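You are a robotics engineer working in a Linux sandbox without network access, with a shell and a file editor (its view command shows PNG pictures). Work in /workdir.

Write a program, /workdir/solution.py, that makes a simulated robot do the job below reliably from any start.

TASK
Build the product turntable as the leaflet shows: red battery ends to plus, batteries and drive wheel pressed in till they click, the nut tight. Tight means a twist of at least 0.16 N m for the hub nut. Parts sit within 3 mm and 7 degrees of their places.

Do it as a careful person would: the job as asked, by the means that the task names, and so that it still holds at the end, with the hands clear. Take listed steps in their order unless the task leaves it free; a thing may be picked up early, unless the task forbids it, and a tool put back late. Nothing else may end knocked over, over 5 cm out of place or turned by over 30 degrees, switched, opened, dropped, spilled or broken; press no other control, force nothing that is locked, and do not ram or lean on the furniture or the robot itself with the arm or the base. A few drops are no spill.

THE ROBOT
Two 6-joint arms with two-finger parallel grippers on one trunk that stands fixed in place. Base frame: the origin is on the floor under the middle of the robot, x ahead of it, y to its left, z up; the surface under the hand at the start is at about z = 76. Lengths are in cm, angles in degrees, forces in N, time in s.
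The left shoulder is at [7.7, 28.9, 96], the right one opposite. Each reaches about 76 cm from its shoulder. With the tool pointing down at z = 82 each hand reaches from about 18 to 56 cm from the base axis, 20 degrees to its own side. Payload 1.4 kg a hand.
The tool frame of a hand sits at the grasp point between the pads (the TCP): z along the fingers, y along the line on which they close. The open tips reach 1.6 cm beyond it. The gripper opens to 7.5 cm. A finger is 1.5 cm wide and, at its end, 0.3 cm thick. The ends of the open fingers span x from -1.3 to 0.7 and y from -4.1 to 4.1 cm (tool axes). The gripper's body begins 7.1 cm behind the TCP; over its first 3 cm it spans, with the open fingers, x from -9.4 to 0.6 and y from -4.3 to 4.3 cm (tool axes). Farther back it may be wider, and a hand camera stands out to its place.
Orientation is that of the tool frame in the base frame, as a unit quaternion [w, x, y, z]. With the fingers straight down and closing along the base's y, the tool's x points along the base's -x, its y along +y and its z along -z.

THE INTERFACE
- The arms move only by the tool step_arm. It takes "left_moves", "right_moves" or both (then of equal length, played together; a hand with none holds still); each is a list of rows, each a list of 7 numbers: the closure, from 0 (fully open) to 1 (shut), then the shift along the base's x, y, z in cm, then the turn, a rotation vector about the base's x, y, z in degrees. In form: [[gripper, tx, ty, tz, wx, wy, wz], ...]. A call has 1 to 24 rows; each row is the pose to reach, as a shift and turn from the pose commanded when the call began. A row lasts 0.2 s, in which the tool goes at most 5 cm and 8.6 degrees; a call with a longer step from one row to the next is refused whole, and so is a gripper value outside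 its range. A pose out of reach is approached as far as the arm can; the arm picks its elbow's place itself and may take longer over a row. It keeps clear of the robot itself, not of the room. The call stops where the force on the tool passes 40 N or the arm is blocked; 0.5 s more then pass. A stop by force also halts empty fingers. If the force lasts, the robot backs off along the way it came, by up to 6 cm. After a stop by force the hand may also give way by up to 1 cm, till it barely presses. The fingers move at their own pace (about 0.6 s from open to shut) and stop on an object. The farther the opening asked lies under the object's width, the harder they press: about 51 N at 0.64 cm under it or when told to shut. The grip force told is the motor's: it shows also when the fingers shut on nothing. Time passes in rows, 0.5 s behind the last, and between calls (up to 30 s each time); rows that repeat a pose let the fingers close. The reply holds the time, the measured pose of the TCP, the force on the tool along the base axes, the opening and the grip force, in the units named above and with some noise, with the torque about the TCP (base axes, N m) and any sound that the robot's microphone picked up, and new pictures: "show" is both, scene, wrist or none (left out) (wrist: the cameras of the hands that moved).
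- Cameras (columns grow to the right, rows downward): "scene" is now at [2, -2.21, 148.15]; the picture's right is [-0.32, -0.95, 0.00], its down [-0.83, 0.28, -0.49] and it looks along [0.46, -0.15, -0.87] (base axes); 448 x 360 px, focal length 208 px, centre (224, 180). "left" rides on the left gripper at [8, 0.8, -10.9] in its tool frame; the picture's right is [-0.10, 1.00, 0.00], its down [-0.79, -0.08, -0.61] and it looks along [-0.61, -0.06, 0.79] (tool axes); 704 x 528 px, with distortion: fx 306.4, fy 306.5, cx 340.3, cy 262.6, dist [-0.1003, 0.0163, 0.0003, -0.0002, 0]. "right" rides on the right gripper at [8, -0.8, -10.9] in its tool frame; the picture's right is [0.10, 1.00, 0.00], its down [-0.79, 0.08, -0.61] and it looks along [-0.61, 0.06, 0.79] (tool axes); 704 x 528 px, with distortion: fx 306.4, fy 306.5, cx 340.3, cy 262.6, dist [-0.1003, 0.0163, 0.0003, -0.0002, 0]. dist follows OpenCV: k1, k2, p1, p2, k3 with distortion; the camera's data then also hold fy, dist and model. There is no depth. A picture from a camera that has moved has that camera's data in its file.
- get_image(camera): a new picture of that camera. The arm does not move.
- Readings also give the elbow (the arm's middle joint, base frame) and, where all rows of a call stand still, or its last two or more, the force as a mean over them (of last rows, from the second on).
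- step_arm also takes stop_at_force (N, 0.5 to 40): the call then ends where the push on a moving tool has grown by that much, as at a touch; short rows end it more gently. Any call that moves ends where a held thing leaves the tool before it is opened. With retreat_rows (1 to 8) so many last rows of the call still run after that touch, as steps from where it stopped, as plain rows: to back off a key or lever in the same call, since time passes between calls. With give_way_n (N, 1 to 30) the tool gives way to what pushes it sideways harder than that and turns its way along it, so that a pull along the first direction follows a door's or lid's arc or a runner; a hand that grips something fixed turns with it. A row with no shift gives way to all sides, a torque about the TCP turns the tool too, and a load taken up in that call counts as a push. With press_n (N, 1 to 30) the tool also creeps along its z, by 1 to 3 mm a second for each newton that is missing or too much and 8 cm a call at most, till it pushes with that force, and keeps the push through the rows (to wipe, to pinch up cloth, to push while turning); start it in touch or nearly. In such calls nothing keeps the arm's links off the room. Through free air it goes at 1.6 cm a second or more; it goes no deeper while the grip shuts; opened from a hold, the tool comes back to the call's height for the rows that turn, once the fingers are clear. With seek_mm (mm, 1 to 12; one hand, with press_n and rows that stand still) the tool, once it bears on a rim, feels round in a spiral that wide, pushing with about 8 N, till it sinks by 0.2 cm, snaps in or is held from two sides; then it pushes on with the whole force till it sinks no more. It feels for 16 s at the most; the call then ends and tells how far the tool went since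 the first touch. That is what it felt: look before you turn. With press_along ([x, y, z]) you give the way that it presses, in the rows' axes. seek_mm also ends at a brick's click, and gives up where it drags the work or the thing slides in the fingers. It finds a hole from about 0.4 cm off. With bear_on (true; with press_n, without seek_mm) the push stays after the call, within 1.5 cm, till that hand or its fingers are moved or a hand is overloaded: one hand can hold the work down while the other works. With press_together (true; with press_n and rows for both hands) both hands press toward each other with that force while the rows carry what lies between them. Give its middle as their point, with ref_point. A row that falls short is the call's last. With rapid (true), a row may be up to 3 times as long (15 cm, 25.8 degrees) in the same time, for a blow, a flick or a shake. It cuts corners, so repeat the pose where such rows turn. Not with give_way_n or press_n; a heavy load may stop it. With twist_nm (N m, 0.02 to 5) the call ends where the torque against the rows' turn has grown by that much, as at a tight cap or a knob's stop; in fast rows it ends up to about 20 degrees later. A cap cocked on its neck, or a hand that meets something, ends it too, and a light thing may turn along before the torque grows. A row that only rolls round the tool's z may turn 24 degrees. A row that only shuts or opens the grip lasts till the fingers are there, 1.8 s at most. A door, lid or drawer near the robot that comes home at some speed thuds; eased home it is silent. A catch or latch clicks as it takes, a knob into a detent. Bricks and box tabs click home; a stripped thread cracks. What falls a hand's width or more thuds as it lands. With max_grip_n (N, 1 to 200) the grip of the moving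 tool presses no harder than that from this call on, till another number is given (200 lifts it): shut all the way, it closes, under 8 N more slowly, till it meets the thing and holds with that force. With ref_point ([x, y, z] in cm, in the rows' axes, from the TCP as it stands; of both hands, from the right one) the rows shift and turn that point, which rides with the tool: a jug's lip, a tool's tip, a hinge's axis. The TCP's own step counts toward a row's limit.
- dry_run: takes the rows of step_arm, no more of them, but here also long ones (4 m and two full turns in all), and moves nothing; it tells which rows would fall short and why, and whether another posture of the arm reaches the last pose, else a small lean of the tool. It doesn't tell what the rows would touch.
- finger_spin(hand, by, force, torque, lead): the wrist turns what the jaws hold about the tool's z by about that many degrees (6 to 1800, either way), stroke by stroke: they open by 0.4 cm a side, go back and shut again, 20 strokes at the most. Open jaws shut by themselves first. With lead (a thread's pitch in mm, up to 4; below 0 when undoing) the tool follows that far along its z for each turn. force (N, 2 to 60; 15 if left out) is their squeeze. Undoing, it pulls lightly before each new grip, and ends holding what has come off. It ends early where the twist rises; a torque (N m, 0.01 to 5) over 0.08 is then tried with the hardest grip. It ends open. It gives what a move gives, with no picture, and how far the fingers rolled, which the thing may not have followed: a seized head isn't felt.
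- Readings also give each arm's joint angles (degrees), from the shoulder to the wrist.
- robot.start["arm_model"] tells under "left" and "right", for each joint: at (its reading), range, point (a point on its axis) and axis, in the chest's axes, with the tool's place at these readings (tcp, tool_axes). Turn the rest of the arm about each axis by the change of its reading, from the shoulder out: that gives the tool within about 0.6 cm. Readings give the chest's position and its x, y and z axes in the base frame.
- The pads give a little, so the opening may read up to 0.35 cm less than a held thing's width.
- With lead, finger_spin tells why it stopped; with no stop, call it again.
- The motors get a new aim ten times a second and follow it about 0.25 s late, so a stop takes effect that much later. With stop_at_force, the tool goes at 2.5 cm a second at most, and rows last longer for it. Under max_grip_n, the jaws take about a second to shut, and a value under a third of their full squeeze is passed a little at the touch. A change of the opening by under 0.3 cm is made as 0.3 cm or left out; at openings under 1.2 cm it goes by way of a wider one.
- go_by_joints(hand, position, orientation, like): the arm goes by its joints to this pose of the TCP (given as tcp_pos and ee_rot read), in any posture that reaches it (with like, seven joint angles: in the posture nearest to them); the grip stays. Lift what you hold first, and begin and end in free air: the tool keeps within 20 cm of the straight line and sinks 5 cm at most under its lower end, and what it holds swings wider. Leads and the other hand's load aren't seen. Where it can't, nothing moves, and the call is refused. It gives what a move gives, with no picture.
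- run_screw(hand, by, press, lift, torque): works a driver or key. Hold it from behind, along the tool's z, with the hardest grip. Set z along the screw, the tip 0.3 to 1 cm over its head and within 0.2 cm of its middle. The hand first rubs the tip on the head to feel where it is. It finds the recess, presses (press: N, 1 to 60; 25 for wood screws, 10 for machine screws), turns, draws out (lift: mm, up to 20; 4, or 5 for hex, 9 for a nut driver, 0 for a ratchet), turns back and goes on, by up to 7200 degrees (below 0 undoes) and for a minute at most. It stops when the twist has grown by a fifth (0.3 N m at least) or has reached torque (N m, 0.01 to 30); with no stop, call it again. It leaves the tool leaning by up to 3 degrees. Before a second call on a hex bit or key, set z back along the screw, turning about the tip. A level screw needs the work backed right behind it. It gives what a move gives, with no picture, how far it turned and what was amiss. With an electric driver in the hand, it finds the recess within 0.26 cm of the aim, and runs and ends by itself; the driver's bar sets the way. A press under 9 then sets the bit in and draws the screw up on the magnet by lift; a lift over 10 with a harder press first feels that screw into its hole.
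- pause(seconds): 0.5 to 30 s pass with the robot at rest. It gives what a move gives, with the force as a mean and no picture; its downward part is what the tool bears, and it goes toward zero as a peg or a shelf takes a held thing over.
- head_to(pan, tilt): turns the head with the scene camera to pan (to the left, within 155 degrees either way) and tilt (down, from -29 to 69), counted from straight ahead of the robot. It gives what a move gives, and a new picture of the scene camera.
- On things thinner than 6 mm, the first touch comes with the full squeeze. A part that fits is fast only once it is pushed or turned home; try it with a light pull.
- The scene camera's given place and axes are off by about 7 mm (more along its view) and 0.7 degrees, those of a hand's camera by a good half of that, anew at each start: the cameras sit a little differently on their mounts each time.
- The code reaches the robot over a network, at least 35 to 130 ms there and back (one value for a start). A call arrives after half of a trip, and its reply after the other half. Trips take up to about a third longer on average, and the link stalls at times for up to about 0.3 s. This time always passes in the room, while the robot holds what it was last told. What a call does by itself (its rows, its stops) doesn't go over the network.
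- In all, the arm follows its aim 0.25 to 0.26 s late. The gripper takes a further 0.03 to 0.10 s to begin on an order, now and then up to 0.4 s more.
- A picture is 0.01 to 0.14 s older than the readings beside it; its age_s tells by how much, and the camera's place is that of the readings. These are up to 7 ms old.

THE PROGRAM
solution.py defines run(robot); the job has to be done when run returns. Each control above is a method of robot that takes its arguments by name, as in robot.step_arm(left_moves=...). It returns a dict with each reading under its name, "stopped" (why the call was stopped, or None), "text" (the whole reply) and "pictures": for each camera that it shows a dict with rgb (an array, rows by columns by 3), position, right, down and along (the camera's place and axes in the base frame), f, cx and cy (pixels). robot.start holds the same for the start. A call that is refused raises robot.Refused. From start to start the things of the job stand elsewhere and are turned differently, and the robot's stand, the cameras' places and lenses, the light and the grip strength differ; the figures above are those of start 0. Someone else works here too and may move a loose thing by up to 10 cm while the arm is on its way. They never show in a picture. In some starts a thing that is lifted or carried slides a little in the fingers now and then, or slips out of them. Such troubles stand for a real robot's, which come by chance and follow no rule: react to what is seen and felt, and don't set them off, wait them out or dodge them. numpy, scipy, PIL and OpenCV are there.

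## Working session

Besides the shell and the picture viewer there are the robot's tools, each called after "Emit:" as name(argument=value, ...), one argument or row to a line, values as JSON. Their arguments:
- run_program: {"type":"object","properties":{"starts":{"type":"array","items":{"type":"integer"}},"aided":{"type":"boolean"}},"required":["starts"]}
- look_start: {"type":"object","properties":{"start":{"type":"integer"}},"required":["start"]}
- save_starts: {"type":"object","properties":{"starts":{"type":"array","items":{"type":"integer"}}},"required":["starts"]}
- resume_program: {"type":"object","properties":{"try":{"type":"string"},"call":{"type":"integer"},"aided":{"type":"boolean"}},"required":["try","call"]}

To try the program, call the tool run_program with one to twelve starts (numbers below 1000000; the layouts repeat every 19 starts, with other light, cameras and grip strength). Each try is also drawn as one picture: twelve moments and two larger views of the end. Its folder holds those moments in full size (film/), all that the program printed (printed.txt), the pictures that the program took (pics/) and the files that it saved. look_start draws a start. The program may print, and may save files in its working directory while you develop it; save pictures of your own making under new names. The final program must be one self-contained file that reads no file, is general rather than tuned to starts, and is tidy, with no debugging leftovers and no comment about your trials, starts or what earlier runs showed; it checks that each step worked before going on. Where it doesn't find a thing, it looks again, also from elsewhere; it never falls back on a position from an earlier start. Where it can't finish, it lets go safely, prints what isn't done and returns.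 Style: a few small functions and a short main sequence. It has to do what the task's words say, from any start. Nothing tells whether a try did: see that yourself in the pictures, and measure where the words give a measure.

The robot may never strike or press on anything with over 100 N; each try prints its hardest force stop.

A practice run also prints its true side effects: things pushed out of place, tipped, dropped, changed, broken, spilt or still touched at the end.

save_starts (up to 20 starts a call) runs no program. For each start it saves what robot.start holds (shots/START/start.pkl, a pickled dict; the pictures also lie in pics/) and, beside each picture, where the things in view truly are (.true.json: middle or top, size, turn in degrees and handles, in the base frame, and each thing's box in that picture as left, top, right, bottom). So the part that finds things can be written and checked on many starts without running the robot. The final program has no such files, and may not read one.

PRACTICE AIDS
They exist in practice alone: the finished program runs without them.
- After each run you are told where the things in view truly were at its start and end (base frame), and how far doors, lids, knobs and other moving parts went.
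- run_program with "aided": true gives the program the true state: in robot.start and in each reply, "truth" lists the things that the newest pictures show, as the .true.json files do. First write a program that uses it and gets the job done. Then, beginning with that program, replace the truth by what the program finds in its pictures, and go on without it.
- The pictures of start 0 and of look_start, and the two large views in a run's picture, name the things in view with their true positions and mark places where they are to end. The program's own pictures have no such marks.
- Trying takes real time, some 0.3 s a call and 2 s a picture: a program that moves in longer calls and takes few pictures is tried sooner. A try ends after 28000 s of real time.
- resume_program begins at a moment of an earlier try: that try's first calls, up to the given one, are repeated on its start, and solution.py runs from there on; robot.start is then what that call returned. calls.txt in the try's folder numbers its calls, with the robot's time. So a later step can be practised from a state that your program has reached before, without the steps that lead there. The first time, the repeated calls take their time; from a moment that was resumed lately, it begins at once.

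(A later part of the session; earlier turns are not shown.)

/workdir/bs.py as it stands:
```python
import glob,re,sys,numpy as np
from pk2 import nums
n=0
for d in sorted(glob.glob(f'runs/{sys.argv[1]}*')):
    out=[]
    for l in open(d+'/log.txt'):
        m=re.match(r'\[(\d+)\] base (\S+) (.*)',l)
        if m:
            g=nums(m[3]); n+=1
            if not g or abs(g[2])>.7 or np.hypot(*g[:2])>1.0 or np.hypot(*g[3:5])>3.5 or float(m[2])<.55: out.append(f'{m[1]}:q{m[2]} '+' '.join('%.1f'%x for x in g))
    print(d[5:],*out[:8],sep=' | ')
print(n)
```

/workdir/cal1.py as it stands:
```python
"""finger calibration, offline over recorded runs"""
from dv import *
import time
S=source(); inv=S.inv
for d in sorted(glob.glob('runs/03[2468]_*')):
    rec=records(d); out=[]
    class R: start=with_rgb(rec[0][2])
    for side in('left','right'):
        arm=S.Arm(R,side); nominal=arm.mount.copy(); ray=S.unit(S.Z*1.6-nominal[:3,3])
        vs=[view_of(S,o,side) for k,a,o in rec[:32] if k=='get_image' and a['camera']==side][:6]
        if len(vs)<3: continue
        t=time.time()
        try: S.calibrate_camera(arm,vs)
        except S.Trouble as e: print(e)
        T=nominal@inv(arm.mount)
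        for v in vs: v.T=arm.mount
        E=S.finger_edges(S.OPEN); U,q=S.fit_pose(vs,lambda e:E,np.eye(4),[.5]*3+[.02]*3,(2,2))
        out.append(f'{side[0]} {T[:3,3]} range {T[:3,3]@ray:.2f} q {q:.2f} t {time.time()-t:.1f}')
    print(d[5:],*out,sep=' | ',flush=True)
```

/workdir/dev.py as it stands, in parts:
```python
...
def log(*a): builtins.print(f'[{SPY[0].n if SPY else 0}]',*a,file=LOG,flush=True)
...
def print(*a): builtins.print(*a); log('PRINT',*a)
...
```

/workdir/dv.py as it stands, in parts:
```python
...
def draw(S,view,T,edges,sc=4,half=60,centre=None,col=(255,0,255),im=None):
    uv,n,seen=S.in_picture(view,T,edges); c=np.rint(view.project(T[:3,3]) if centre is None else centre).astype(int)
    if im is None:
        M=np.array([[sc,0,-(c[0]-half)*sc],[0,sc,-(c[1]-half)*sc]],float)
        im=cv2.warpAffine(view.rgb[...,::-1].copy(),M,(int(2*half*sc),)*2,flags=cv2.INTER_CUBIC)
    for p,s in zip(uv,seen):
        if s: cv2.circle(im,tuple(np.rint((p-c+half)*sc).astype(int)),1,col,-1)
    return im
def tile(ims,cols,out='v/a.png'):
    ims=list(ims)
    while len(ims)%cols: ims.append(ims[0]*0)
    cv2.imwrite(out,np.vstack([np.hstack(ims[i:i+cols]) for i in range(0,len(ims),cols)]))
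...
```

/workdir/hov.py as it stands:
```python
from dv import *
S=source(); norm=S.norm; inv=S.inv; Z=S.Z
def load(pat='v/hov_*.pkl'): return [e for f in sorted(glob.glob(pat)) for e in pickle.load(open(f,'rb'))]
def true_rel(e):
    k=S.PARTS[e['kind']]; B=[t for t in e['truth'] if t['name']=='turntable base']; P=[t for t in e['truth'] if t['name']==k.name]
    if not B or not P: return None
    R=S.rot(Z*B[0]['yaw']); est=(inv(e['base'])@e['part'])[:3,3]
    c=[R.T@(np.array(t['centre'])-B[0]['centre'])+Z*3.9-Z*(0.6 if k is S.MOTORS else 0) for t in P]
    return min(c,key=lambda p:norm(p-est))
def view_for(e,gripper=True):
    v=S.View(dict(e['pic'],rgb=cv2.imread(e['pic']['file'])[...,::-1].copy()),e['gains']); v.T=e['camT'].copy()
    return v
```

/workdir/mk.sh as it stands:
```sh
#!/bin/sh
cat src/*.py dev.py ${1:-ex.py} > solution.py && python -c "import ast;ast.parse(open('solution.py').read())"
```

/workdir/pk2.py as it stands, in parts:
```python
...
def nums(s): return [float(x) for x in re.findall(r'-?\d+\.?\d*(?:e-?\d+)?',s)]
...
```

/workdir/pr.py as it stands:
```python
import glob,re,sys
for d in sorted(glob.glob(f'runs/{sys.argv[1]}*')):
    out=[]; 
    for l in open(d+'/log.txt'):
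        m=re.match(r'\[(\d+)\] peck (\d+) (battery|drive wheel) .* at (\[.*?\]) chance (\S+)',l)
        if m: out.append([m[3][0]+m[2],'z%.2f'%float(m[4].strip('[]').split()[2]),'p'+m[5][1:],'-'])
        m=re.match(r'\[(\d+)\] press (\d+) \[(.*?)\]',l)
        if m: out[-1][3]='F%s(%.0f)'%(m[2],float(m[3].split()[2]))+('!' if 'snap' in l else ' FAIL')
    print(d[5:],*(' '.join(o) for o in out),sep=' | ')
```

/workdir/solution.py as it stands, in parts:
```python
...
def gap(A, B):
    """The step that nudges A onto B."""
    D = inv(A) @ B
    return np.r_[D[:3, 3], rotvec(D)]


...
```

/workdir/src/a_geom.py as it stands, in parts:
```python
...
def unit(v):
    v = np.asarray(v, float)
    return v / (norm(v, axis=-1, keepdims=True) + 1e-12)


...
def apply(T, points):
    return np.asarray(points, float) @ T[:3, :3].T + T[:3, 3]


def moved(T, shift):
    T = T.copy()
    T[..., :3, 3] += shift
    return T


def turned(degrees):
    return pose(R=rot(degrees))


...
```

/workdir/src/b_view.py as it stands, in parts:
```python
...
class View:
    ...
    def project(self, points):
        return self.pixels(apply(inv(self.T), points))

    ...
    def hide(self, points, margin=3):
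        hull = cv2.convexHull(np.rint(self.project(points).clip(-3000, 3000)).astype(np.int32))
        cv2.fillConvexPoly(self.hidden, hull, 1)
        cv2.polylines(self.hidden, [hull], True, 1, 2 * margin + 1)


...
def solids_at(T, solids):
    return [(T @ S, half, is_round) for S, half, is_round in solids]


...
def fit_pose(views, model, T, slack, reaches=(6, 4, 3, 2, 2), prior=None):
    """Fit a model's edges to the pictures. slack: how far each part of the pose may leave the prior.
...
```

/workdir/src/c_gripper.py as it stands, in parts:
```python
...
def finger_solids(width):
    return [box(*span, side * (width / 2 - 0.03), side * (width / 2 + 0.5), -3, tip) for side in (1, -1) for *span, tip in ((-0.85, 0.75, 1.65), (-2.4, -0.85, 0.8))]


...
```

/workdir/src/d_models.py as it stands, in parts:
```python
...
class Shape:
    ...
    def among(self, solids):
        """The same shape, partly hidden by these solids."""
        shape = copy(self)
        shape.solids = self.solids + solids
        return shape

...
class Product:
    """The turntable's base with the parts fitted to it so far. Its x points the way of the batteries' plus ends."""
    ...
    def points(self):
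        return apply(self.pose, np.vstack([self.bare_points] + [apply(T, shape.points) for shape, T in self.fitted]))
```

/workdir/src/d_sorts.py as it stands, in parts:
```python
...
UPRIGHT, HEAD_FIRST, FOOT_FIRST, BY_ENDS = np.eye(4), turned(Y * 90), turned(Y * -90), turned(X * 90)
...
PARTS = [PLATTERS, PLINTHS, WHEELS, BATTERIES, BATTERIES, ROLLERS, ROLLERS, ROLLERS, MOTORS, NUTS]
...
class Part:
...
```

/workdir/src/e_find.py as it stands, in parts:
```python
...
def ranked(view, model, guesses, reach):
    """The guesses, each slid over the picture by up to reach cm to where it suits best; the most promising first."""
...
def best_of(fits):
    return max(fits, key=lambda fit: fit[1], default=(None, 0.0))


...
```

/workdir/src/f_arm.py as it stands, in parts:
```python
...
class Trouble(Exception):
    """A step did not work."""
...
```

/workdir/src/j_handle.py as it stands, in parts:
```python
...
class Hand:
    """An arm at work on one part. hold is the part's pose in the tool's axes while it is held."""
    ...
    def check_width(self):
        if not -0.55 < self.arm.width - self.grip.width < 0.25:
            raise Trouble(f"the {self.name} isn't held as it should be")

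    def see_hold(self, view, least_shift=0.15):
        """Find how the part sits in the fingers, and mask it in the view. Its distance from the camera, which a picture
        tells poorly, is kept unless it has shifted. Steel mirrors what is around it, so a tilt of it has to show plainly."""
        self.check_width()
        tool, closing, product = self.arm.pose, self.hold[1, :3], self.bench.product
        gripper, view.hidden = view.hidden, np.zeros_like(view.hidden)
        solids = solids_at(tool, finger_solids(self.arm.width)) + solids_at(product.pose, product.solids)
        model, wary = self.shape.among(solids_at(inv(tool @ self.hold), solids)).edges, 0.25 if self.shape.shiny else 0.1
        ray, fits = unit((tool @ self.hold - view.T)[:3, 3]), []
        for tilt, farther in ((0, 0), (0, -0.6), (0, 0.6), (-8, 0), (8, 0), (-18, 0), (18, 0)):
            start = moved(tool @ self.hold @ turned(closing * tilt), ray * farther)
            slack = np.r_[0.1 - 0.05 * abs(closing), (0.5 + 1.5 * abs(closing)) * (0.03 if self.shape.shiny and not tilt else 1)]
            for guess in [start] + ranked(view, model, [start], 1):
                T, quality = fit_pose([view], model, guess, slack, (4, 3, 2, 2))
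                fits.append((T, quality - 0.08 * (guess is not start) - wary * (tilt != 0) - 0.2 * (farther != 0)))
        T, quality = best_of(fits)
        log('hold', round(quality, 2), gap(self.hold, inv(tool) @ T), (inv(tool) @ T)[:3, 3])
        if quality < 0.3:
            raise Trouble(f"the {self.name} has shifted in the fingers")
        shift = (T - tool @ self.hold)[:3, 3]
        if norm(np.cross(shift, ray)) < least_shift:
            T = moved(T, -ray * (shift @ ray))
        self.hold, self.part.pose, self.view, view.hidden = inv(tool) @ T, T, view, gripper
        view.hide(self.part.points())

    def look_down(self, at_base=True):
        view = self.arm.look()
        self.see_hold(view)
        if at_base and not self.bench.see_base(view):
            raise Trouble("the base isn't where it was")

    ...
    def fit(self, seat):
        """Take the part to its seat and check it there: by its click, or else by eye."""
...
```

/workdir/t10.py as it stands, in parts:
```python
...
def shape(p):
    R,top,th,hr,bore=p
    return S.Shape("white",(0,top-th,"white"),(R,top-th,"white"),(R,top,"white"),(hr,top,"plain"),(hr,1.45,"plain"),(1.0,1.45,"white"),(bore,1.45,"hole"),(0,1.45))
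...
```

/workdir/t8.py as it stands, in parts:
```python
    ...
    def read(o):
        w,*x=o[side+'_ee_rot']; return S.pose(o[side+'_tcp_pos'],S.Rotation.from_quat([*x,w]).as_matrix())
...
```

```bash
cd /workdir && cat v/mk.log; cat > h8.py <<'EOF'
from hov import *
import types
S.log=lambda *a:print(*a); prod=S.Product(); ims=[]
for e in load(sys.argv[1]):
    if e['i'] not in map(int,sys.argv[2:]) or e['what']!='look_down': continue
    k=S.PARTS[e['kind']]
    h=S.Hand.__new__(S.Hand); prod.pose=e['base']; h.bench=types.SimpleNamespace(product=prod); h.arm=types.SimpleNamespace(pose=e['tool'],width=e['width'])
    h.part=S.Part(k); h.shape=k.shape; h.name=k.name; h.hold=H=e['before'][0]; h.check_width=lambda:0
    h.see_hold(view_for(e)); v=view_for(e)
    solids=S.solids_at(e['tool'],S.finger_solids(e['width']))+S.solids_at(prod.pose,prod.solids); m=k.shape.among(S.solids_at(inv(e['tool']@H),solids)).edges
    for T in(e['tool']@H,h.part.pose): ims.append(draw(S,v,T,m(S.apply(inv(T),v.T[:3,3])),sc=4,half=40,centre=v.project((e['tool']@H)[:3,3])))
tile(ims,4)
EOF
python3 h8.py v/hov_036_start80.pkl 313 319 484 497
```

```text
runs/036_start80 110 671
runs/036_start86 149 1149
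runs/036_start77 36 301
runs/036_start94 111 867
runs/036_start79 110 835
hold 0.81 [-0.    0.01 -0.   -0.04  0.01  0.  ] [0.05 0.   1.74]
hold 0.56 [-0.02  0.01  0.01 -0.    0.02  0.  ] [0.07 0.01 1.74]
hold 0.43 [-0.83  0.48  0.37  1.1  -1.09  3.84] [0.89 0.38 2.19]
hold 0.45 [-0.81  0.5   0.19  0.25 -0.73 21.77] [0.86 0.25 2.22]
```

View /workdir/v/a.png

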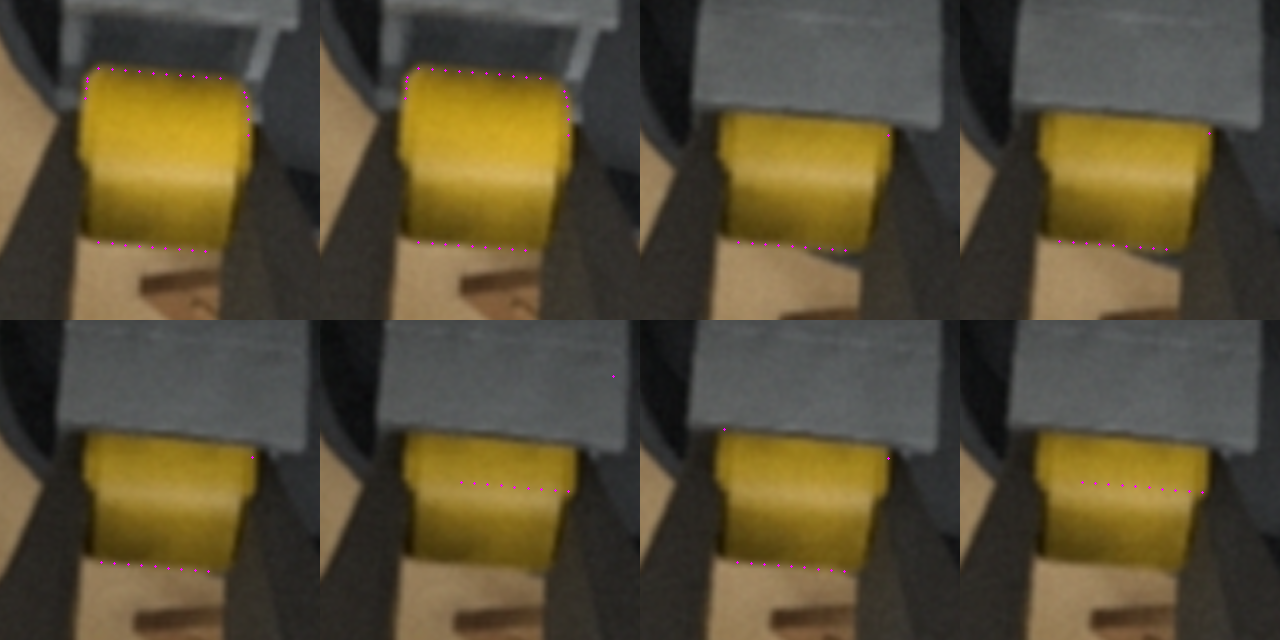

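```bash
cd /workdir && python3 - <<'EOF'
s=open('src/j_handle.py').read()
a=s.index('    def see_hold(self'); b=s.index('    def look_down(self')
s=s[:a]+'''    def fit_hold(self, view, expected):
        """The pose of the held part in a picture, and the quality of that fit. Steel mirrors what is around it,
        so a tilt of it has to show plainly. A part that is nearly hidden is taken to be where it is expected."""
        product, closing, shiny = self.bench.product, self.hold[1, :3], self.shape.shiny
        solids = solids_at(self.arm.pose, finger_solids(self.arm.width)) + solids_at(product.pose, product.solids)
        model, ray, fits = self.shape.among(solids_at(inv(expected), solids)).edges, unit((expected - view.T)[:3, 3]), []
        if len(model(apply(inv(expected), view.T[:3, 3]))) < 18:
            return expected, 1.0
        for tilt, farther in ((0, 0), (0, -0.6), (0, 0.6), (-8, 0), (8, 0), (-18, 0), (18, 0)):
            start = moved(expected @ turned(closing * tilt), ray * farther)
            slack = np.r_[0.1 - 0.05 * abs(closing), (0.5 + 1.5 * abs(closing)) * (0.03 if shiny and not tilt else 1)]
            for guess in [start] + ranked(view, model, [start], 1):
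                T, quality = fit_pose([view], model, guess, slack, (4, 3, 2, 2))
                fits.append((T, quality - 0.08 * (guess is not start) - (0.25 if shiny else 0.1) * (tilt != 0) - 0.2 * (farther != 0)))
        return best_of(fits)

    def see_hold(self, view, least_shift=0.15):
        """Find how the part sits in the fingers, and mask it in the view. Its distance from the camera, which a picture
        tells poorly, is kept unless it has shifted."""
        self.check_width()
        tool, gripper, view.hidden = self.arm.pose, view.hidden, np.zeros_like(view.hidden)
        T, quality = self.fit_hold(view, tool @ self.hold)
        log('hold', round(quality, 2), gap(self.hold, inv(tool) @ T), (inv(tool) @ T)[:3, 3])
        if quality < 0.3:
            raise Trouble(f"the {self.name} has shifted in the fingers")
        shift, ray = (T - tool @ self.hold)[:3, 3], unit((T - view.T)[:3, 3])
        if norm(np.cross(shift, ray)) < least_shift:
            T = moved(T, -ray * (shift @ ray))
        self.hold, self.part.pose, self.view, view.hidden = inv(tool) @ T, T, view, gripper
        view.hide(self.part.points())

'''+s[b:]
open('src/j_handle.py','w').write(s)
EOF
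OMP_NUM_THREADS=1 timeout 550 python3 h7.py 'v/hov_036*.pkl' 2>&1 | grep -v "^80 .* q 1.0" | tail -50
```

```text
80 417 roller old [ 0.25 -0.07  0.37] new [ 0.36 -0.1   0.11] q 0.47 z 0.42
80 587 roller old [-0.31  0.14  0.36] new [-0.16 -0.02 -0.13] q 0.55 z 0.14
80 597 roller old [-0.21  0.19  0.09] new [-0.14  0.17 -0.11] q 0.5 z 0.53
80 613 roller old [-0.16  0.09  0.1 ] new [-0.16  0.11  0.1 ] q 0.39 z 0.54
80 641 roller old [-0.28  0.22  0.34] new [-0.14  0.02 -0.1 ] q 0.54 z 0.12
80 649 roller old [-0.28  0.13  0.33] new [-0.14 -0.07 -0.11] q 0.56 z 0.13
86 702 roller old [0.29 0.11 0.26] new [ 0.1   0.04 -0.01] q 1.0 z -0.08
94 151 motor old [0.19 0.11 0.02] new [0.1  0.15 0.03] q 0.36 z 0.86
94 176 motor old [0.04 0.12 0.04] new [0.09 0.14 0.03] q 0.35 z 1.13
94 193 motor old [0.08 0.11 0.01] new [ 0.23  0.12 -0.01] q 0.45 z 1.27
94 439 roller old [0.41 0.2  0.1 ] new [ 0.23  0.16 -0.16] q 1.0 z 0.13
battery 15 old 0.35 new 0.35 q min 0.48 med 0.78
motor 21 old 0.14 new 0.15 q min 0.35 med 0.48
drive wheel 4 old 0.14 new 0.14 q min 0.66 med 0.74
roller 135 old 0.28 new 0.23 q min 0.39 med 0.77
platter 3 old 0.28 new 0.28 q min 0.77 med 0.78
hub nut 24 old 0.48 new 0.48 q min 0.59 med 0.80
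plinth 6 old 0.18 new 0.18 q min 0.71 med 0.88
```

```bash
cd /workdir
cat t30.py
```

```text
# planner on the surveyed states of run 030
from dv import *
import time
S=source(); Z=S.Z
S.log=lambda *a: msgs.append(a)
for s in sys.argv[1:]:
    b=S.load_state(None,f'runs/030_start{s}/state_1.pkl'); out=[]; t0=time.time()
    for seat in S.SEATS:
        for k in range(4):
            part=S.easiest_part(b,seat.kind,0); msgs=[]
            try: c=S.plan(b,part,seat,0)
            except S.Trouble as e: out.append(seat.kind.name[:3]+':FAIL'); b.loose.remove(part); break
            m=msgs[-1]; w=m[7].split()
            if not c.to_seat or float(w[1])+float(w[3])>3: out.append(f"{seat.kind.name[:3]}{'' if c.to_seat else '>'}:{m[4][0]}{m[6]}({w[1]}+{w[3]})@{S.angle((c.start@c.grip.T)[:3,2],-Z):.0f}/{S.angle((c.end@c.grip.T)[:3,2],-Z):.0f}")
            if c.to_seat: b.loose.remove(part); b.product.fitted.append((part.shape,S.inv(b.product.pose)@c.end)); break
            a=c.end[:3,2]; a=Z if a[2]>.7 else S.unit(a*[1,1,0]); part.pose=S.along([*c.end[:2,3],76.8+part.shape.resting_height(a)],a)
        if seat.kind is S.NUTS:
            arm,st=S.longest_stroke(b); out.append(f'turn:{arm.side[0]}{len(st)*10-10}@{S.angle(st[0][:3,2],-Z):.0f}')
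    print(s,int(s)%19,' '.join(out),'%.0fs'%(time.time()-t0),flush=True)
```

```bash
cd /workdir && grep -h "confirm" runs/03[46]_*/log.txt | python3 -c "
import sys,re,numpy as np
from pk2 import nums
v=[np.hypot(*nums(re.findall(r'\[(.*?)\]',l)[2])[:2]) for l in sys.stdin]; print(np.sort(v)[-8:])"
sed -i "s#b=S.load_state(None,f'runs/030_start{s}/state_1.pkl')#b=S.load_state(None,sorted(glob.glob(f'runs/03[2468]_start{s}/state_0.pkl'))[-1])#" t30.py; cat v/mk.log; OMP_NUM_THREADS=1 timeout 560 python3 t30.py 80 86 77 76 59
```

```text
[1.59238814 1.62609963 1.65710591 1.70293864 1.97144617 2.04570281
 2.15573653 2.31400086]
runs/036_start80 110 671
runs/036_start86 149 1149
runs/036_start77 36 301
runs/036_start94 111 867
runs/036_start79 110 835
runs/036_start87 121 985
80 4 bat>:l15(1.0+2.2)@13/14 bat:l26(1.1+9.1)@20/20 bat>:l2(3.5+8.3)@40/51 bat:r17(0.3+3.4)@10/14 mot>:r14(2.7+1.4)@37/35 rol>:l4(0.0+0.4)@4/16 rol:r1(0.0+6.3)@2/28 rol>:l12(1.3+4.9)@25/46 turn:l120@24 pli>:r0(5.7+3.5)@53/43 95s
86 10 bat:l26(1.2+8.9)@30/20 bat>:l86(9.9+3.3)@46/26 bat:l51(2.7+4.7)@22/22 mot>:l27(2.2+2.3)@36/35 rol>:l3(0.2+0.8)@12/22 rol:r1(0.0+12.8)@2/38 rol>:l6(4.3+1.7)@44/27 rol:l1(1.3+2.3)@28/18 rol:l0(3.6+2.7)@44/24 turn:l110@32 pli>:r3(3.8+1.0)@44/25 71s
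77 1 bat:l17(0.3+3.4)@10/14 bat:r54(0.9+3.6)@4/14 turn:r180@0 4s
76 0 bat:r17(0.4+3.6)@12/14 bat:r17(0.5+3.5)@8/14 mot>:l3(0.0+0.5)@2/20 turn:r180@0 11s
59 2 bat>:l12(1.3+0.6)@11/20 bat:r17(0.3+3.4)@10/14 bat:r17(3.4+3.4)@21/14 rol:r1(2.6+2.2)@38/18 turn:r180@0 22s
```

```bash
cd /workdir && pkill -f mkhov; sleep 1; pkill -f mkhov; ./mk.sh && python3 -c "import ast;ast.parse(open('solution.py').read())" && cp -r src old/src_037
```

```text
(no output)
```

Emit:
run_program(
  starts=[99,96,105,98,106,113,112,100],
  aided=true,
)

```text
start 99: the program ran to its end; ended at 1336 s after 813 calls; force stops 0; side effects: none; picture: runs/037_start99/film.png
truly, at the start (base frame, cm): turntable base middle [50.6, 1.5, 80.7], turned -91.0 degrees; roller middle [39.2, 23.1, 77.8], turned 163.0 degrees; roller middle [45.4, 16.6, 78.4], turned -94.0 degrees; roller middle [52.7, 10.8, 77.7], turned 144.0 degrees; motor middle [34.9, 1.8, 77.2], turned -92.0 degrees; platter middle [50.4, -24.4, 78.2], turned -173.0 degrees; plinth middle [68.4, -1.9, 78.7], turned -75.0 degrees; battery middle [67.8, 10.8, 77.3], turned 167.0 degrees; battery middle [57.3, 22.1, 77.5], turned -160.0 degrees; drive wheel middle [47.9, 24.3, 77.3], turned -177.0 degrees; hub nut middle [62.6, 27.0, 77.5], turned -121.0 degrees; ribbed parts board middle [51.7, 16.5, 77.2], turned -91.0 degrees; birch work board middle [52.5, -0.8, 76.4], turned -91.0 degrees; mobile phone middle [65.3, -60.5, 108.4], turned -112.0 degrees; table tripod middle [70.1, -52.8, 94.2], turned -90.0 degrees; pocket camera middle [70.0, -55.1, 109.4], turned -112.0 degrees
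truly, at the end (base frame, cm): turntable base middle [50.5, 1.6, 80.7], turned -91.0 degrees; motor middle [50.4, -4.3, 79.2], turned -128.0 degrees; platter middle [50.5, 1.6, 81.7], turned -153.0 degrees; plinth middle [50.5, 1.7, 83.8], turned -48.0 degrees; mobile phone middle [65.3, -60.5, 108.4], turned -112.0 degrees; ribbed parts board middle [51.7, 16.5, 77.2], turned -91.0 degrees; table tripod middle [70.1, -52.8, 94.2], turned -90.0 degrees
truly, parts that move: right mouse button slides from 0 (shut) to 1 (open) mm: -0 at the start, -0 to -0 on the way, -0 at the end; mouse wheel turns from 0 (shut) to 360 (open) degrees: -0 at the start, -0 to -0 on the way, -0 at the end; camera swivel arm turns from -90 (shut) to 90 (open) degrees: -0 at the start, -0 to -0 on the way, -0 at the end; left mouse button slides from 0 (shut) to 1 (open) mm: -0 at the start, -0 to -0 on the way, -0 at the end
The turntable is built.

start 96: the program ran to its end; ended at 1000 s after 641 calls; force stops 0; side effects: none; picture: runs/037_start96/film.png
truly, at the start (base frame, cm): turntable base middle [30.7, -9.4, 80.7], turned 77.0 degrees; roller middle [54.2, -14.7, 76.9], turned -163.0 degrees; roller middle [35.2, 12.4, 77.8], turned 112.0 degrees; roller middle [36.7, 6.1, 78.4], turned 87.0 degrees; motor middle [47.7, 15.1, 78.4], turned 77.0 degrees; platter middle [34.3, -30.7, 78.2], turned -179.0 degrees; plinth middle [51.4, -21.5, 78.9], turned 88.0 degrees; battery middle [34.0, 18.8, 77.3], turned 107.0 degrees; battery middle [41.7, 5.0, 78.3], turned -70.0 degrees; drive wheel middle [39.9, 15.1, 77.3], turned 142.0 degrees; hub nut middle [47.6, -1.9, 77.5], turned 108.0 degrees; ribbed parts board middle [36.2, 7.1, 77.2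], turned -90.0 degrees; birch work board middle [37.2, -10.2, 76.4], turned -90.0 degrees; turntable leaflet middle [70.4, 4.5, 89.3], turned -78.0 degrees; demonstration ear block middle [51.5, 43.4, 78.1], turned -90.0 degrees
truly, at the end (base frame, cm): turntable base middle [30.6, -9.3, 80.7], turned 75.0 degrees; platter middle [30.6, -9.3, 81.7], turned 145.0 degrees; plinth middle [30.7, -9.3, 83.8], turned -70.0 degrees; hub nut middle [30.6, -9.3, 84.1], turned -120.0 degrees; demonstration ear block middle [51.5, 43.4, 78.1], turned -90.0 degrees; table tripod middle [55.1, -62.7, 94.2], turned -90.0 degrees; mobile phone middle [50.3, -70.4, 108.4], turned -112.0 degrees; pocket camera middle [55.0, -65.1, 109.4], turned -112.0 degrees; camera swivel arm middle [55.6, -63.5, 114.3], turned to -0.0 degrees (shut -90.0, open 90.0); camera head middle [55.3, -64.5, 114.6], turned to -0.0 degrees (shut -45.0, open 45.0); birch work board middle [37.2, -10.2, 76.4], turned -90.0 degrees; camera cable middle [66.4, -58.1, 89.2]; ribbed parts board middle [36.2, 7.1, 77.2], turned -90.0 degrees
truly, parts that move: camera head turns from -45 (shut) to 45 (open) degrees: -0 at the start, -0 to -0 on the way, -0 at the end; camera swivel arm turns from -90 (shut) to 90 (open) degrees: -0 at the start, -0 to -0 on the way, -0 at the end; right mouse button slides from 0 (shut) to 1 (open) mm: -0 at the start, -0 to -0 on the way, -0 at the end; mouse wheel turns from 0 (shut) to 360 (open) degrees: -0 at the start, -0 to -0 on the way, -0 at the end; left mouse button slides from 0 (shut) to 1 (open) mm: -0 at the start, -0 to -0 on the way, -0 at the end; ear plug case lid turns from 0 (shut) to 170 (open) degrees: 26 at the start, 26 to 26 on the way, 26 at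 the end; pen button slides from 0 (shut) to 5 (open) mm: -0 at the start, -0 to -0 on the way, -0 at the end
The turntable is built.

start 105: the program ran to its end; ended at 1962 s after 1052 calls; force stops 0; side effects: none; picture: runs/037_start105/film.png
truly, at the start (base frame, cm): turntable base middle [51.8, 2.8, 80.7], turned -86.0 degrees; roller middle [51.2, 13.2, 77.7], turned -17.0 degrees; motor middle [46.3, 31.5, 77.2], turned 2.0 degrees; platter middle [46.5, -23.6, 78.2], turned -43.0 degrees; plinth middle [66.7, -9.6, 78.9], turned -8.0 degrees; battery middle [38.5, 2.2, 77.3], turned 19.0 degrees; battery middle [66.6, 4.0, 77.5], turned 31.0 degrees; drive wheel middle [50.8, 25.9, 77.3], turned -86.0 degrees; hub nut middle [37.9, 9.4, 76.9], turned 70.0 degrees; birch work board middle [54.0, 0.7, 76.4], turned -86.0 degrees; ribbed parts board middle [51.9, 17.8, 77.2], turned -86.0 degrees
truly, at the end (base frame, cm): turntable base middle [51.6, 3.0, 80.7], turned -84.0 degrees; motor middle [52.2, -2.9, 79.2], turned 60.0 degrees; platter middle [51.6, 3.1, 81.7], turned 53.0 degrees; plinth middle [66.7, -9.6, 78.9], turned -8.0 degrees; hub nut middle [51.6, 3.1, 84.0], turned 91.0 degrees; ribbed parts board middle [51.9, 17.8, 77.2], turned -86.0 degrees; mobile phone middle [65.3, -60.4, 108.4], turned -112.0 degrees
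truly, parts that move: right mouse button slides from 0 (shut) to 1 (open) mm: -0 at the start, -0 to -0 on the way, -0 at the end; mouse wheel turns from 0 (shut) to 360 (open) degrees: -0 at the start, -0 to -0 on the way, -0 at the end; ear plug case lid turns from 0 (shut) to 170 (open) degrees: 26 at the start, 26 to 26 on the way, 26 at the end; camera swivel arm turns from -90 (shut) to 90 (open) degrees: -0 at the start, -0 to -0 on the way, -0 at the end; camera head turns from -45 (shut) to 45 (open) degrees: -0 at the start, -0 to -0 on the way, -0 at the end; left mouse button slides from 0 (shut) to 1 (open) mm: -0 at the start, -0 to -0 on the way, -0 at the end
Trying again: the battery is held askew.
Trying again: the battery is held askew.
Trying again: the battery is held askew.
Trying again: the battery is held askew.
Trying again: the battery isn't held as it should be.
Trying again: the battery isn't held as it should be.
Trying again: the right arm doesn't get to its aim.
Trying again: the hub nut doesn't sit right.
Trying again: no arm can take the hub nut to its place.
Trying again: no arm can take the hub nut to its place.
Trying again: the fingers don't get round the hub nut.
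Trying again: no arm can take the hub nut to its place.
Trying again: the hub nut isn't between the fingers.
Trying again: the hub nut isn't between the fingers.
Trying again: the hub nut isn't between the fingers.
Trying again: the hub nut isn't between the fingers.
Stopped: the hub nut could not be tightened. Not done: hub nut, plinth.

start 98: the program ran to its end; ended at 1167 s after 689 calls; force stops 0; side effects: none; picture: runs/037_start98/film.png
truly, at the start (base frame, cm): turntable base middle [41.8, -16.1, 80.7], turned -169.0 degrees; roller middle [59.0, -13.9, 77.8], turned -65.0 degrees; roller middle [50.7, 9.1, 77.7], turned 172.0 degrees; roller middle [42.3, -6.7, 77.8], turned -2.0 degrees; motor middle [29.7, -2.0, 77.2], turned 86.0 degrees; platter middle [43.1, -41.1, 78.2], turned -112.0 degrees; plinth middle [61.8, -27.4, 78.9], turned 143.0 degrees; battery middle [59.9, -6.0, 77.5], turned 150.0 degrees; battery middle [38.9, 13.1, 77.5], turned -168.0 degrees; drive wheel middle [46.0, 11.3, 77.3], turned -90.0 degrees; hub nut middle [58.2, 11.4, 77.5], turned 1.0 degrees; birch work board middle [47.5, -14.0, 76.4], turned -90.0 degrees; ribbed parts board middle [46.5, 3.2, 77.2], turned -90.0 degrees; demonstration ear block middle [61.5, 38.4, 78.1], turned -90.0 degrees
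truly, at the end (base frame, cm): turntable base middle [41.7, -16.1, 80.7], turned -174.0 degrees; motor middle [35.8, -16.8, 79.2], turned 152.0 degrees; platter middle [41.7, -16.0, 81.7], turned 146.0 degrees; plinth middle [41.7, -16.1, 83.8], turned 9.0 degrees; hub nut middle [41.7, -16.1, 84.1], turned 92.0 degrees; demonstration ear block middle [61.5, 38.4, 78.1], turned -90.0 degrees
truly, parts that move: right mouse button slides from 0 (shut) to 1 (open) mm: -0 at the start, -0 to -0 on the way, -0 at the end; camera swivel arm turns from -90 (shut) to 90 (open) degrees: -0 at the start, -0 to -0 on the way, -0 at the end; mouse wheel turns from 0 (shut) to 360 (open) degrees: -0 at the start, -0 to -0 on the way, -0 at the end; ear plug case lid turns from 0 (shut) to 170 (open) degrees: 26 at the start, 26 to 26 on the way, 26 at the end; left mouse button slides from 0 (shut) to 1 (open) mm: -0 at the start, -0 to -0 on the way, -0 at the end
Trying again: the drive wheel isn't where it was.
The turntable is built.

start 106: the program ran to its end; ended at 1337 s after 871 calls; force stops 0; side effects: none; picture: runs/037_start106/film.png
truly, at the start (base frame, cm): turntable base middle [35.3, 2.2, 80.7], turned -91.0 degrees; roller middle [23.1, 7.4, 77.8], turned -165.0 degrees; roller middle [31.0, 16.9, 78.6], turned -160.0 degrees; roller middle [30.5, 24.8, 77.8], turned -22.0 degrees; motor middle [20.0, 27.3, 77.2], turned -93.0 degrees; platter middle [41.4, -21.0, 78.2], turned 0.0 degrees; plinth middle [53.4, 7.0, 78.7], turned -50.0 degrees; battery middle [42.2, 27.4, 77.5], turned 134.0 degrees; battery middle [49.1, 23.0, 77.5], turned 173.0 degrees; drive wheel middle [36.2, 25.3, 77.3], turned -91.0 degrees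; hub nut middle [53.1, 17.7, 76.9], turned 71.0 degrees; birch work board middle [37.3, -0.1, 76.4], turned -91.0 degrees; ribbed parts board middle [36.6, 17.2, 77.2], turned -91.0 degrees; demonstration ear block middle [51.5, 53.4, 78.1], turned -90.0 degrees
truly, at the end (base frame, cm): turntable base middle [35.5, 2.4, 80.7], turned -100.0 degrees; motor middle [34.5, -3.5, 79.2], turned 28.0 degrees; platter middle [35.5, 2.4, 81.7], turned -117.0 degrees; plinth middle [35.5, 2.5, 83.8], turned -70.0 degrees; table tripod middle [55.1, -52.8, 94.2], turned -90.0 degrees; mobile phone middle [50.3, -60.5, 108.4], turned -112.0 degrees; demonstration ear block middle [51.5, 53.4, 78.1], turned -90.0 degrees; pocket camera middle [55.0, -55.1, 109.4], turned -112.0 degrees; camera swivel arm middle [55.6, -53.5, 114.3], turned to -0.0 degrees (shut -90.0, open 90.0); camera head middle [55.3, -54.6, 114.6], turned to -0.0 degrees (shut -45.0, open 45.0); ribbed parts board middle [36.6, 17.2, 77.2], turned -91.0 degrees; camera cable middle [66.4, -48.1, 89.2]
truly, parts that move: camera swivel arm turns from -90 (shut) to 90 (open) degrees: -0 at the start, -0 to -0 on the way, -0 at the end; right mouse button slides from 0 (shut) to 1 (open) mm: -0 at the start, -0 to -0 on the way, -0 at the end; mouse wheel turns from 0 (shut) to 360 (open) degrees: -0 at the start, -0 to -0 on the way, -0 at the end; camera head turns from -45 (shut) to 45 (open) degrees: -0 at the start, -0 to -0 on the way, -0 at the end; left mouse button slides from 0 (shut) to 1 (open) mm: -0 at the start, -0 to -0 on the way, -0 at the end
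The turntable is built.

start 113: the program ran to its end; ended at 3906 s after 3158 calls; force stops 0; side effects: none; picture: runs/037_start113/film.png
truly, at the start (base frame, cm): turntable base middle [40.5, -11.8, 80.7], turned -90.0 degrees; roller middle [59.3, 2.2, 77.0], turned 91.0 degrees; roller middle [36.2, -3.1, 77.8], turned -171.0 degrees; roller middle [39.5, 8.6, 77.7], turned -178.0 degrees; motor middle [26.7, 13.0, 78.0], turned 123.0 degrees; platter middle [34.6, -35.1, 78.2], turned 35.0 degrees; plinth middle [52.8, -27.3, 78.9], turned -53.0 degrees; battery middle [33.1, 11.8, 77.5], turned 112.0 degrees; battery middle [54.9, -14.2, 77.5], turned -129.0 degrees; drive wheel middle [39.0, 12.1, 77.3], turned 1.0 degrees; hub nut middle [56.6, 14.8, 77.1], turned 105.0 degrees; birch work board middle [42.5, -14.0, 76.4], turned -90.0 degrees; ribbed parts board middle [41.5, 3.2, 77.2], turned -90.0 degrees; demonstration ear block middle [56.5, 38.4, 78.1], turned -90.0 degrees
truly, at the end (base frame, cm): turntable base middle [40.5, -11.5, 80.7], turned -99.0 degrees; motor middle [39.6, -17.3, 79.2], turned 28.0 degrees; platter middle [40.5, -11.5, 81.7], turned 146.0 degrees; plinth middle [54.2, -14.3, 78.9], turned -174.0 degrees; hub nut middle [40.5, -11.5, 84.1], turned -81.0 degrees; demonstration ear block middle [56.5, 38.4, 78.1], turned -90.0 degrees; birch work board middle [42.6, -14.0, 76.4], turned -90.0 degrees; table tripod middle [60.1, -67.8, 94.2], turned -90.0 degrees; mobile phone middle [55.3, -75.5, 108.4], turned -112.0 degrees; pocket camera middle [60.0, -70.1, 109.4], turned -112.0 degrees; camera swivel arm middle [60.6, -68.5, 114.3], turned to -0.0 degrees (shut -90.0, open 90.0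)
truly, parts that move: right mouse button slides from 0 (shut) to 1 (open) mm: -0 at the start, -0 to -0 on the way, -0 at the end; camera swivel arm turns from -90 (shut) to 90 (open) degrees: -0 at the start, -0 to -0 on the way, -0 at the end; camera head turns from -45 (shut) to 45 (open) degrees: -0 at the start, -0 to -0 on the way, -0 at the end; left mouse button slides from 0 (shut) to 1 (open) mm: -0 at the start, -0 to -0 on the way, -0 at the end; mouse wheel turns from 0 (shut) to 360 (open) degrees: -0 at the start, -0 to -0 on the way, -0 at the end; ear plug case lid turns from 0 (shut) to 170 (open) degrees: 26 at the start, 26 to 26 on the way, 26 at the end
Trying again: the drive wheel isn't where it was.
Trying again: the right arm was stopped: stopped in row 15 (right hand): the held thing left the tool; the commanded pose is now the measured one.
Trying again: the plinth doesn't go into its place.
Trying again: the plinth doesn't go into its place.
Trying again: the plinth doesn't go into its place.
Trying again: the plinth doesn't go into its place.
Trying again: the plinth doesn't go into its place.
Trying again: the right arm was stopped: stopped in row 6 (right hand): the held thing left the tool; the commanded pose is now the measured one.
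Trying again: the plinth doesn't go into its place.
Trying again: the plinth doesn't go into its place.
Trying again: the plinth is held askew.
Trying again: the plinth is held askew.
Trying again: the plinth doesn't go into its place.
Trying again: the plinth doesn't go into its place.
Trying again: the plinth doesn't go into its place.
Stopped: the plinth could not be fitted. Not done: plinth.

start 112: the program ran to its end; ended at 1342 s after 929 calls; force stops 0; side effects: none; picture: runs/037_start112/film.png
truly, at the start (base frame, cm): turntable base middle [50.5, -6.8, 80.7], turned -90.0 degrees; roller middle [39.7, 15.7, 77.8], turned -14.0 degrees; roller middle [56.2, 10.5, 78.6], turned 158.0 degrees; roller middle [47.0, 15.5, 77.8], turned -44.0 degrees; motor middle [44.0, 16.3, 78.4], turned -90.0 degrees; platter middle [45.7, -27.2, 78.2], turned 179.0 degrees; plinth middle [66.0, -12.4, 78.9], turned -47.0 degrees; battery middle [36.9, 6.5, 77.2], turned -173.0 degrees; battery middle [57.7, 19.8, 77.3], turned -73.0 degrees; drive wheel middle [48.2, 17.5, 77.3], turned 2.0 degrees; hub nut middle [38.3, 0.1, 77.5], turned 112.0 degrees; birch work board middle [52.5, -9.0, 76.4], turned -90.0 degrees; ribbed parts board middle [51.5, 8.2, 77.2], turned -90.0 degrees
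truly, at the end (base frame, cm): turntable base middle [50.3, -6.8, 80.7], turned -95.0 degrees; roller middle [55.4, -10.1, 80.2], turned -33.0 degrees; roller middle [44.8, -9.1, 80.2], turned 23.0 degrees; roller middle [50.8, -0.8, 80.2], turned -95.0 degrees; motor middle [49.8, -12.7, 79.2], turned -76.0 degrees; platter middle [50.3, -6.8, 81.7], turned 63.0 degrees; plinth middle [50.2, -6.8, 83.8], turned -24.0 degrees; battery middle [53.1, -5.8, 78.8], turned -94.0 degrees; battery middle [47.7, -5.3, 78.8], turned -95.0 degrees; drive wheel middle [49.8, -12.7, 80.5], turned 143.0 degrees
truly, parts that move: right mouse button slides from 0 (shut) to 1 (open) mm: -0 at the start, -0 to -0 on the way, -0 at the end; mouse wheel turns from 0 (shut) to 360 (open) degrees: -0 at the start, -0 to -0 on the way, -0 at the end
The turntable is built.

start 100: the program ran to its end; ended at 1107 s after 713 calls; force stops 0; side effects: none; picture: runs/037_start100/film.png
truly, at the start (base frame, cm): turntable base middle [36.2, -13.2, 80.7], turned -90.0 degrees; roller middle [21.5, 3.9, 76.9], turned 38.0 degrees; roller middle [40.5, -0.8, 78.5], turned 4.0 degrees; roller middle [36.9, 7.4, 77.7], turned 170.0 degrees; motor middle [23.9, -12.9, 78.4], turned 27.0 degrees; platter middle [36.6, -41.7, 78.2], turned 170.0 degrees; plinth middle [51.7, -25.6, 78.9], turned 46.0 degrees; battery middle [50.2, 5.0, 77.5], turned -54.0 degrees; battery middle [48.5, -11.6, 77.5], turned -75.0 degrees; drive wheel middle [36.7, 9.9, 77.3], turned -90.0 degrees; hub nut middle [50.9, 11.6, 77.5], turned 123.0 degrees; birch work board middle [38.2, -15.4, 76.4], turned -90.0 degrees; demonstration ear block middle [51.5, 38.4, 78.1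], turned -90.0 degrees; ribbed parts board middle [37.2, 1.8, 77.2], turned -90.0 degrees
truly, at the end (base frame, cm): turntable base middle [36.2, -13.3, 80.7], turned -96.0 degrees; motor middle [35.7, -19.2, 79.2], turned -137.0 degrees; platter middle [36.2, -13.3, 81.7], turned 75.0 degrees; plinth middle [36.3, -13.3, 83.8], turned 178.0 degrees; hub nut middle [36.2, -13.3, 84.1], turned 126.0 degrees; demonstration ear block middle [51.5, 38.4, 78.1], turned -90.0 degrees; table tripod middle [55.1, -67.8, 94.2], turned -90.0 degrees; birch work board middle [38.1, -15.4, 76.4], turned -90.0 degrees; mobile phone middle [50.3, -75.5, 108.4], turned -112.0 degrees; camera cable middle [66.4, -63.1, 89.2]
truly, parts that move: right mouse button slides from 0 (shut) to 1 (open) mm: -0 at the start, -0 to -0 on the way, -0 at the end; mouse wheel turns from 0 (shut) to 360 (open) degrees: -0 at the start, -0 to -0 on the way, -0 at the end; left mouse button slides from 0 (shut) to 1 (open) mm: -0 at the start, -0 to -0 on the way, -0 at the end
The turntable is built.
```

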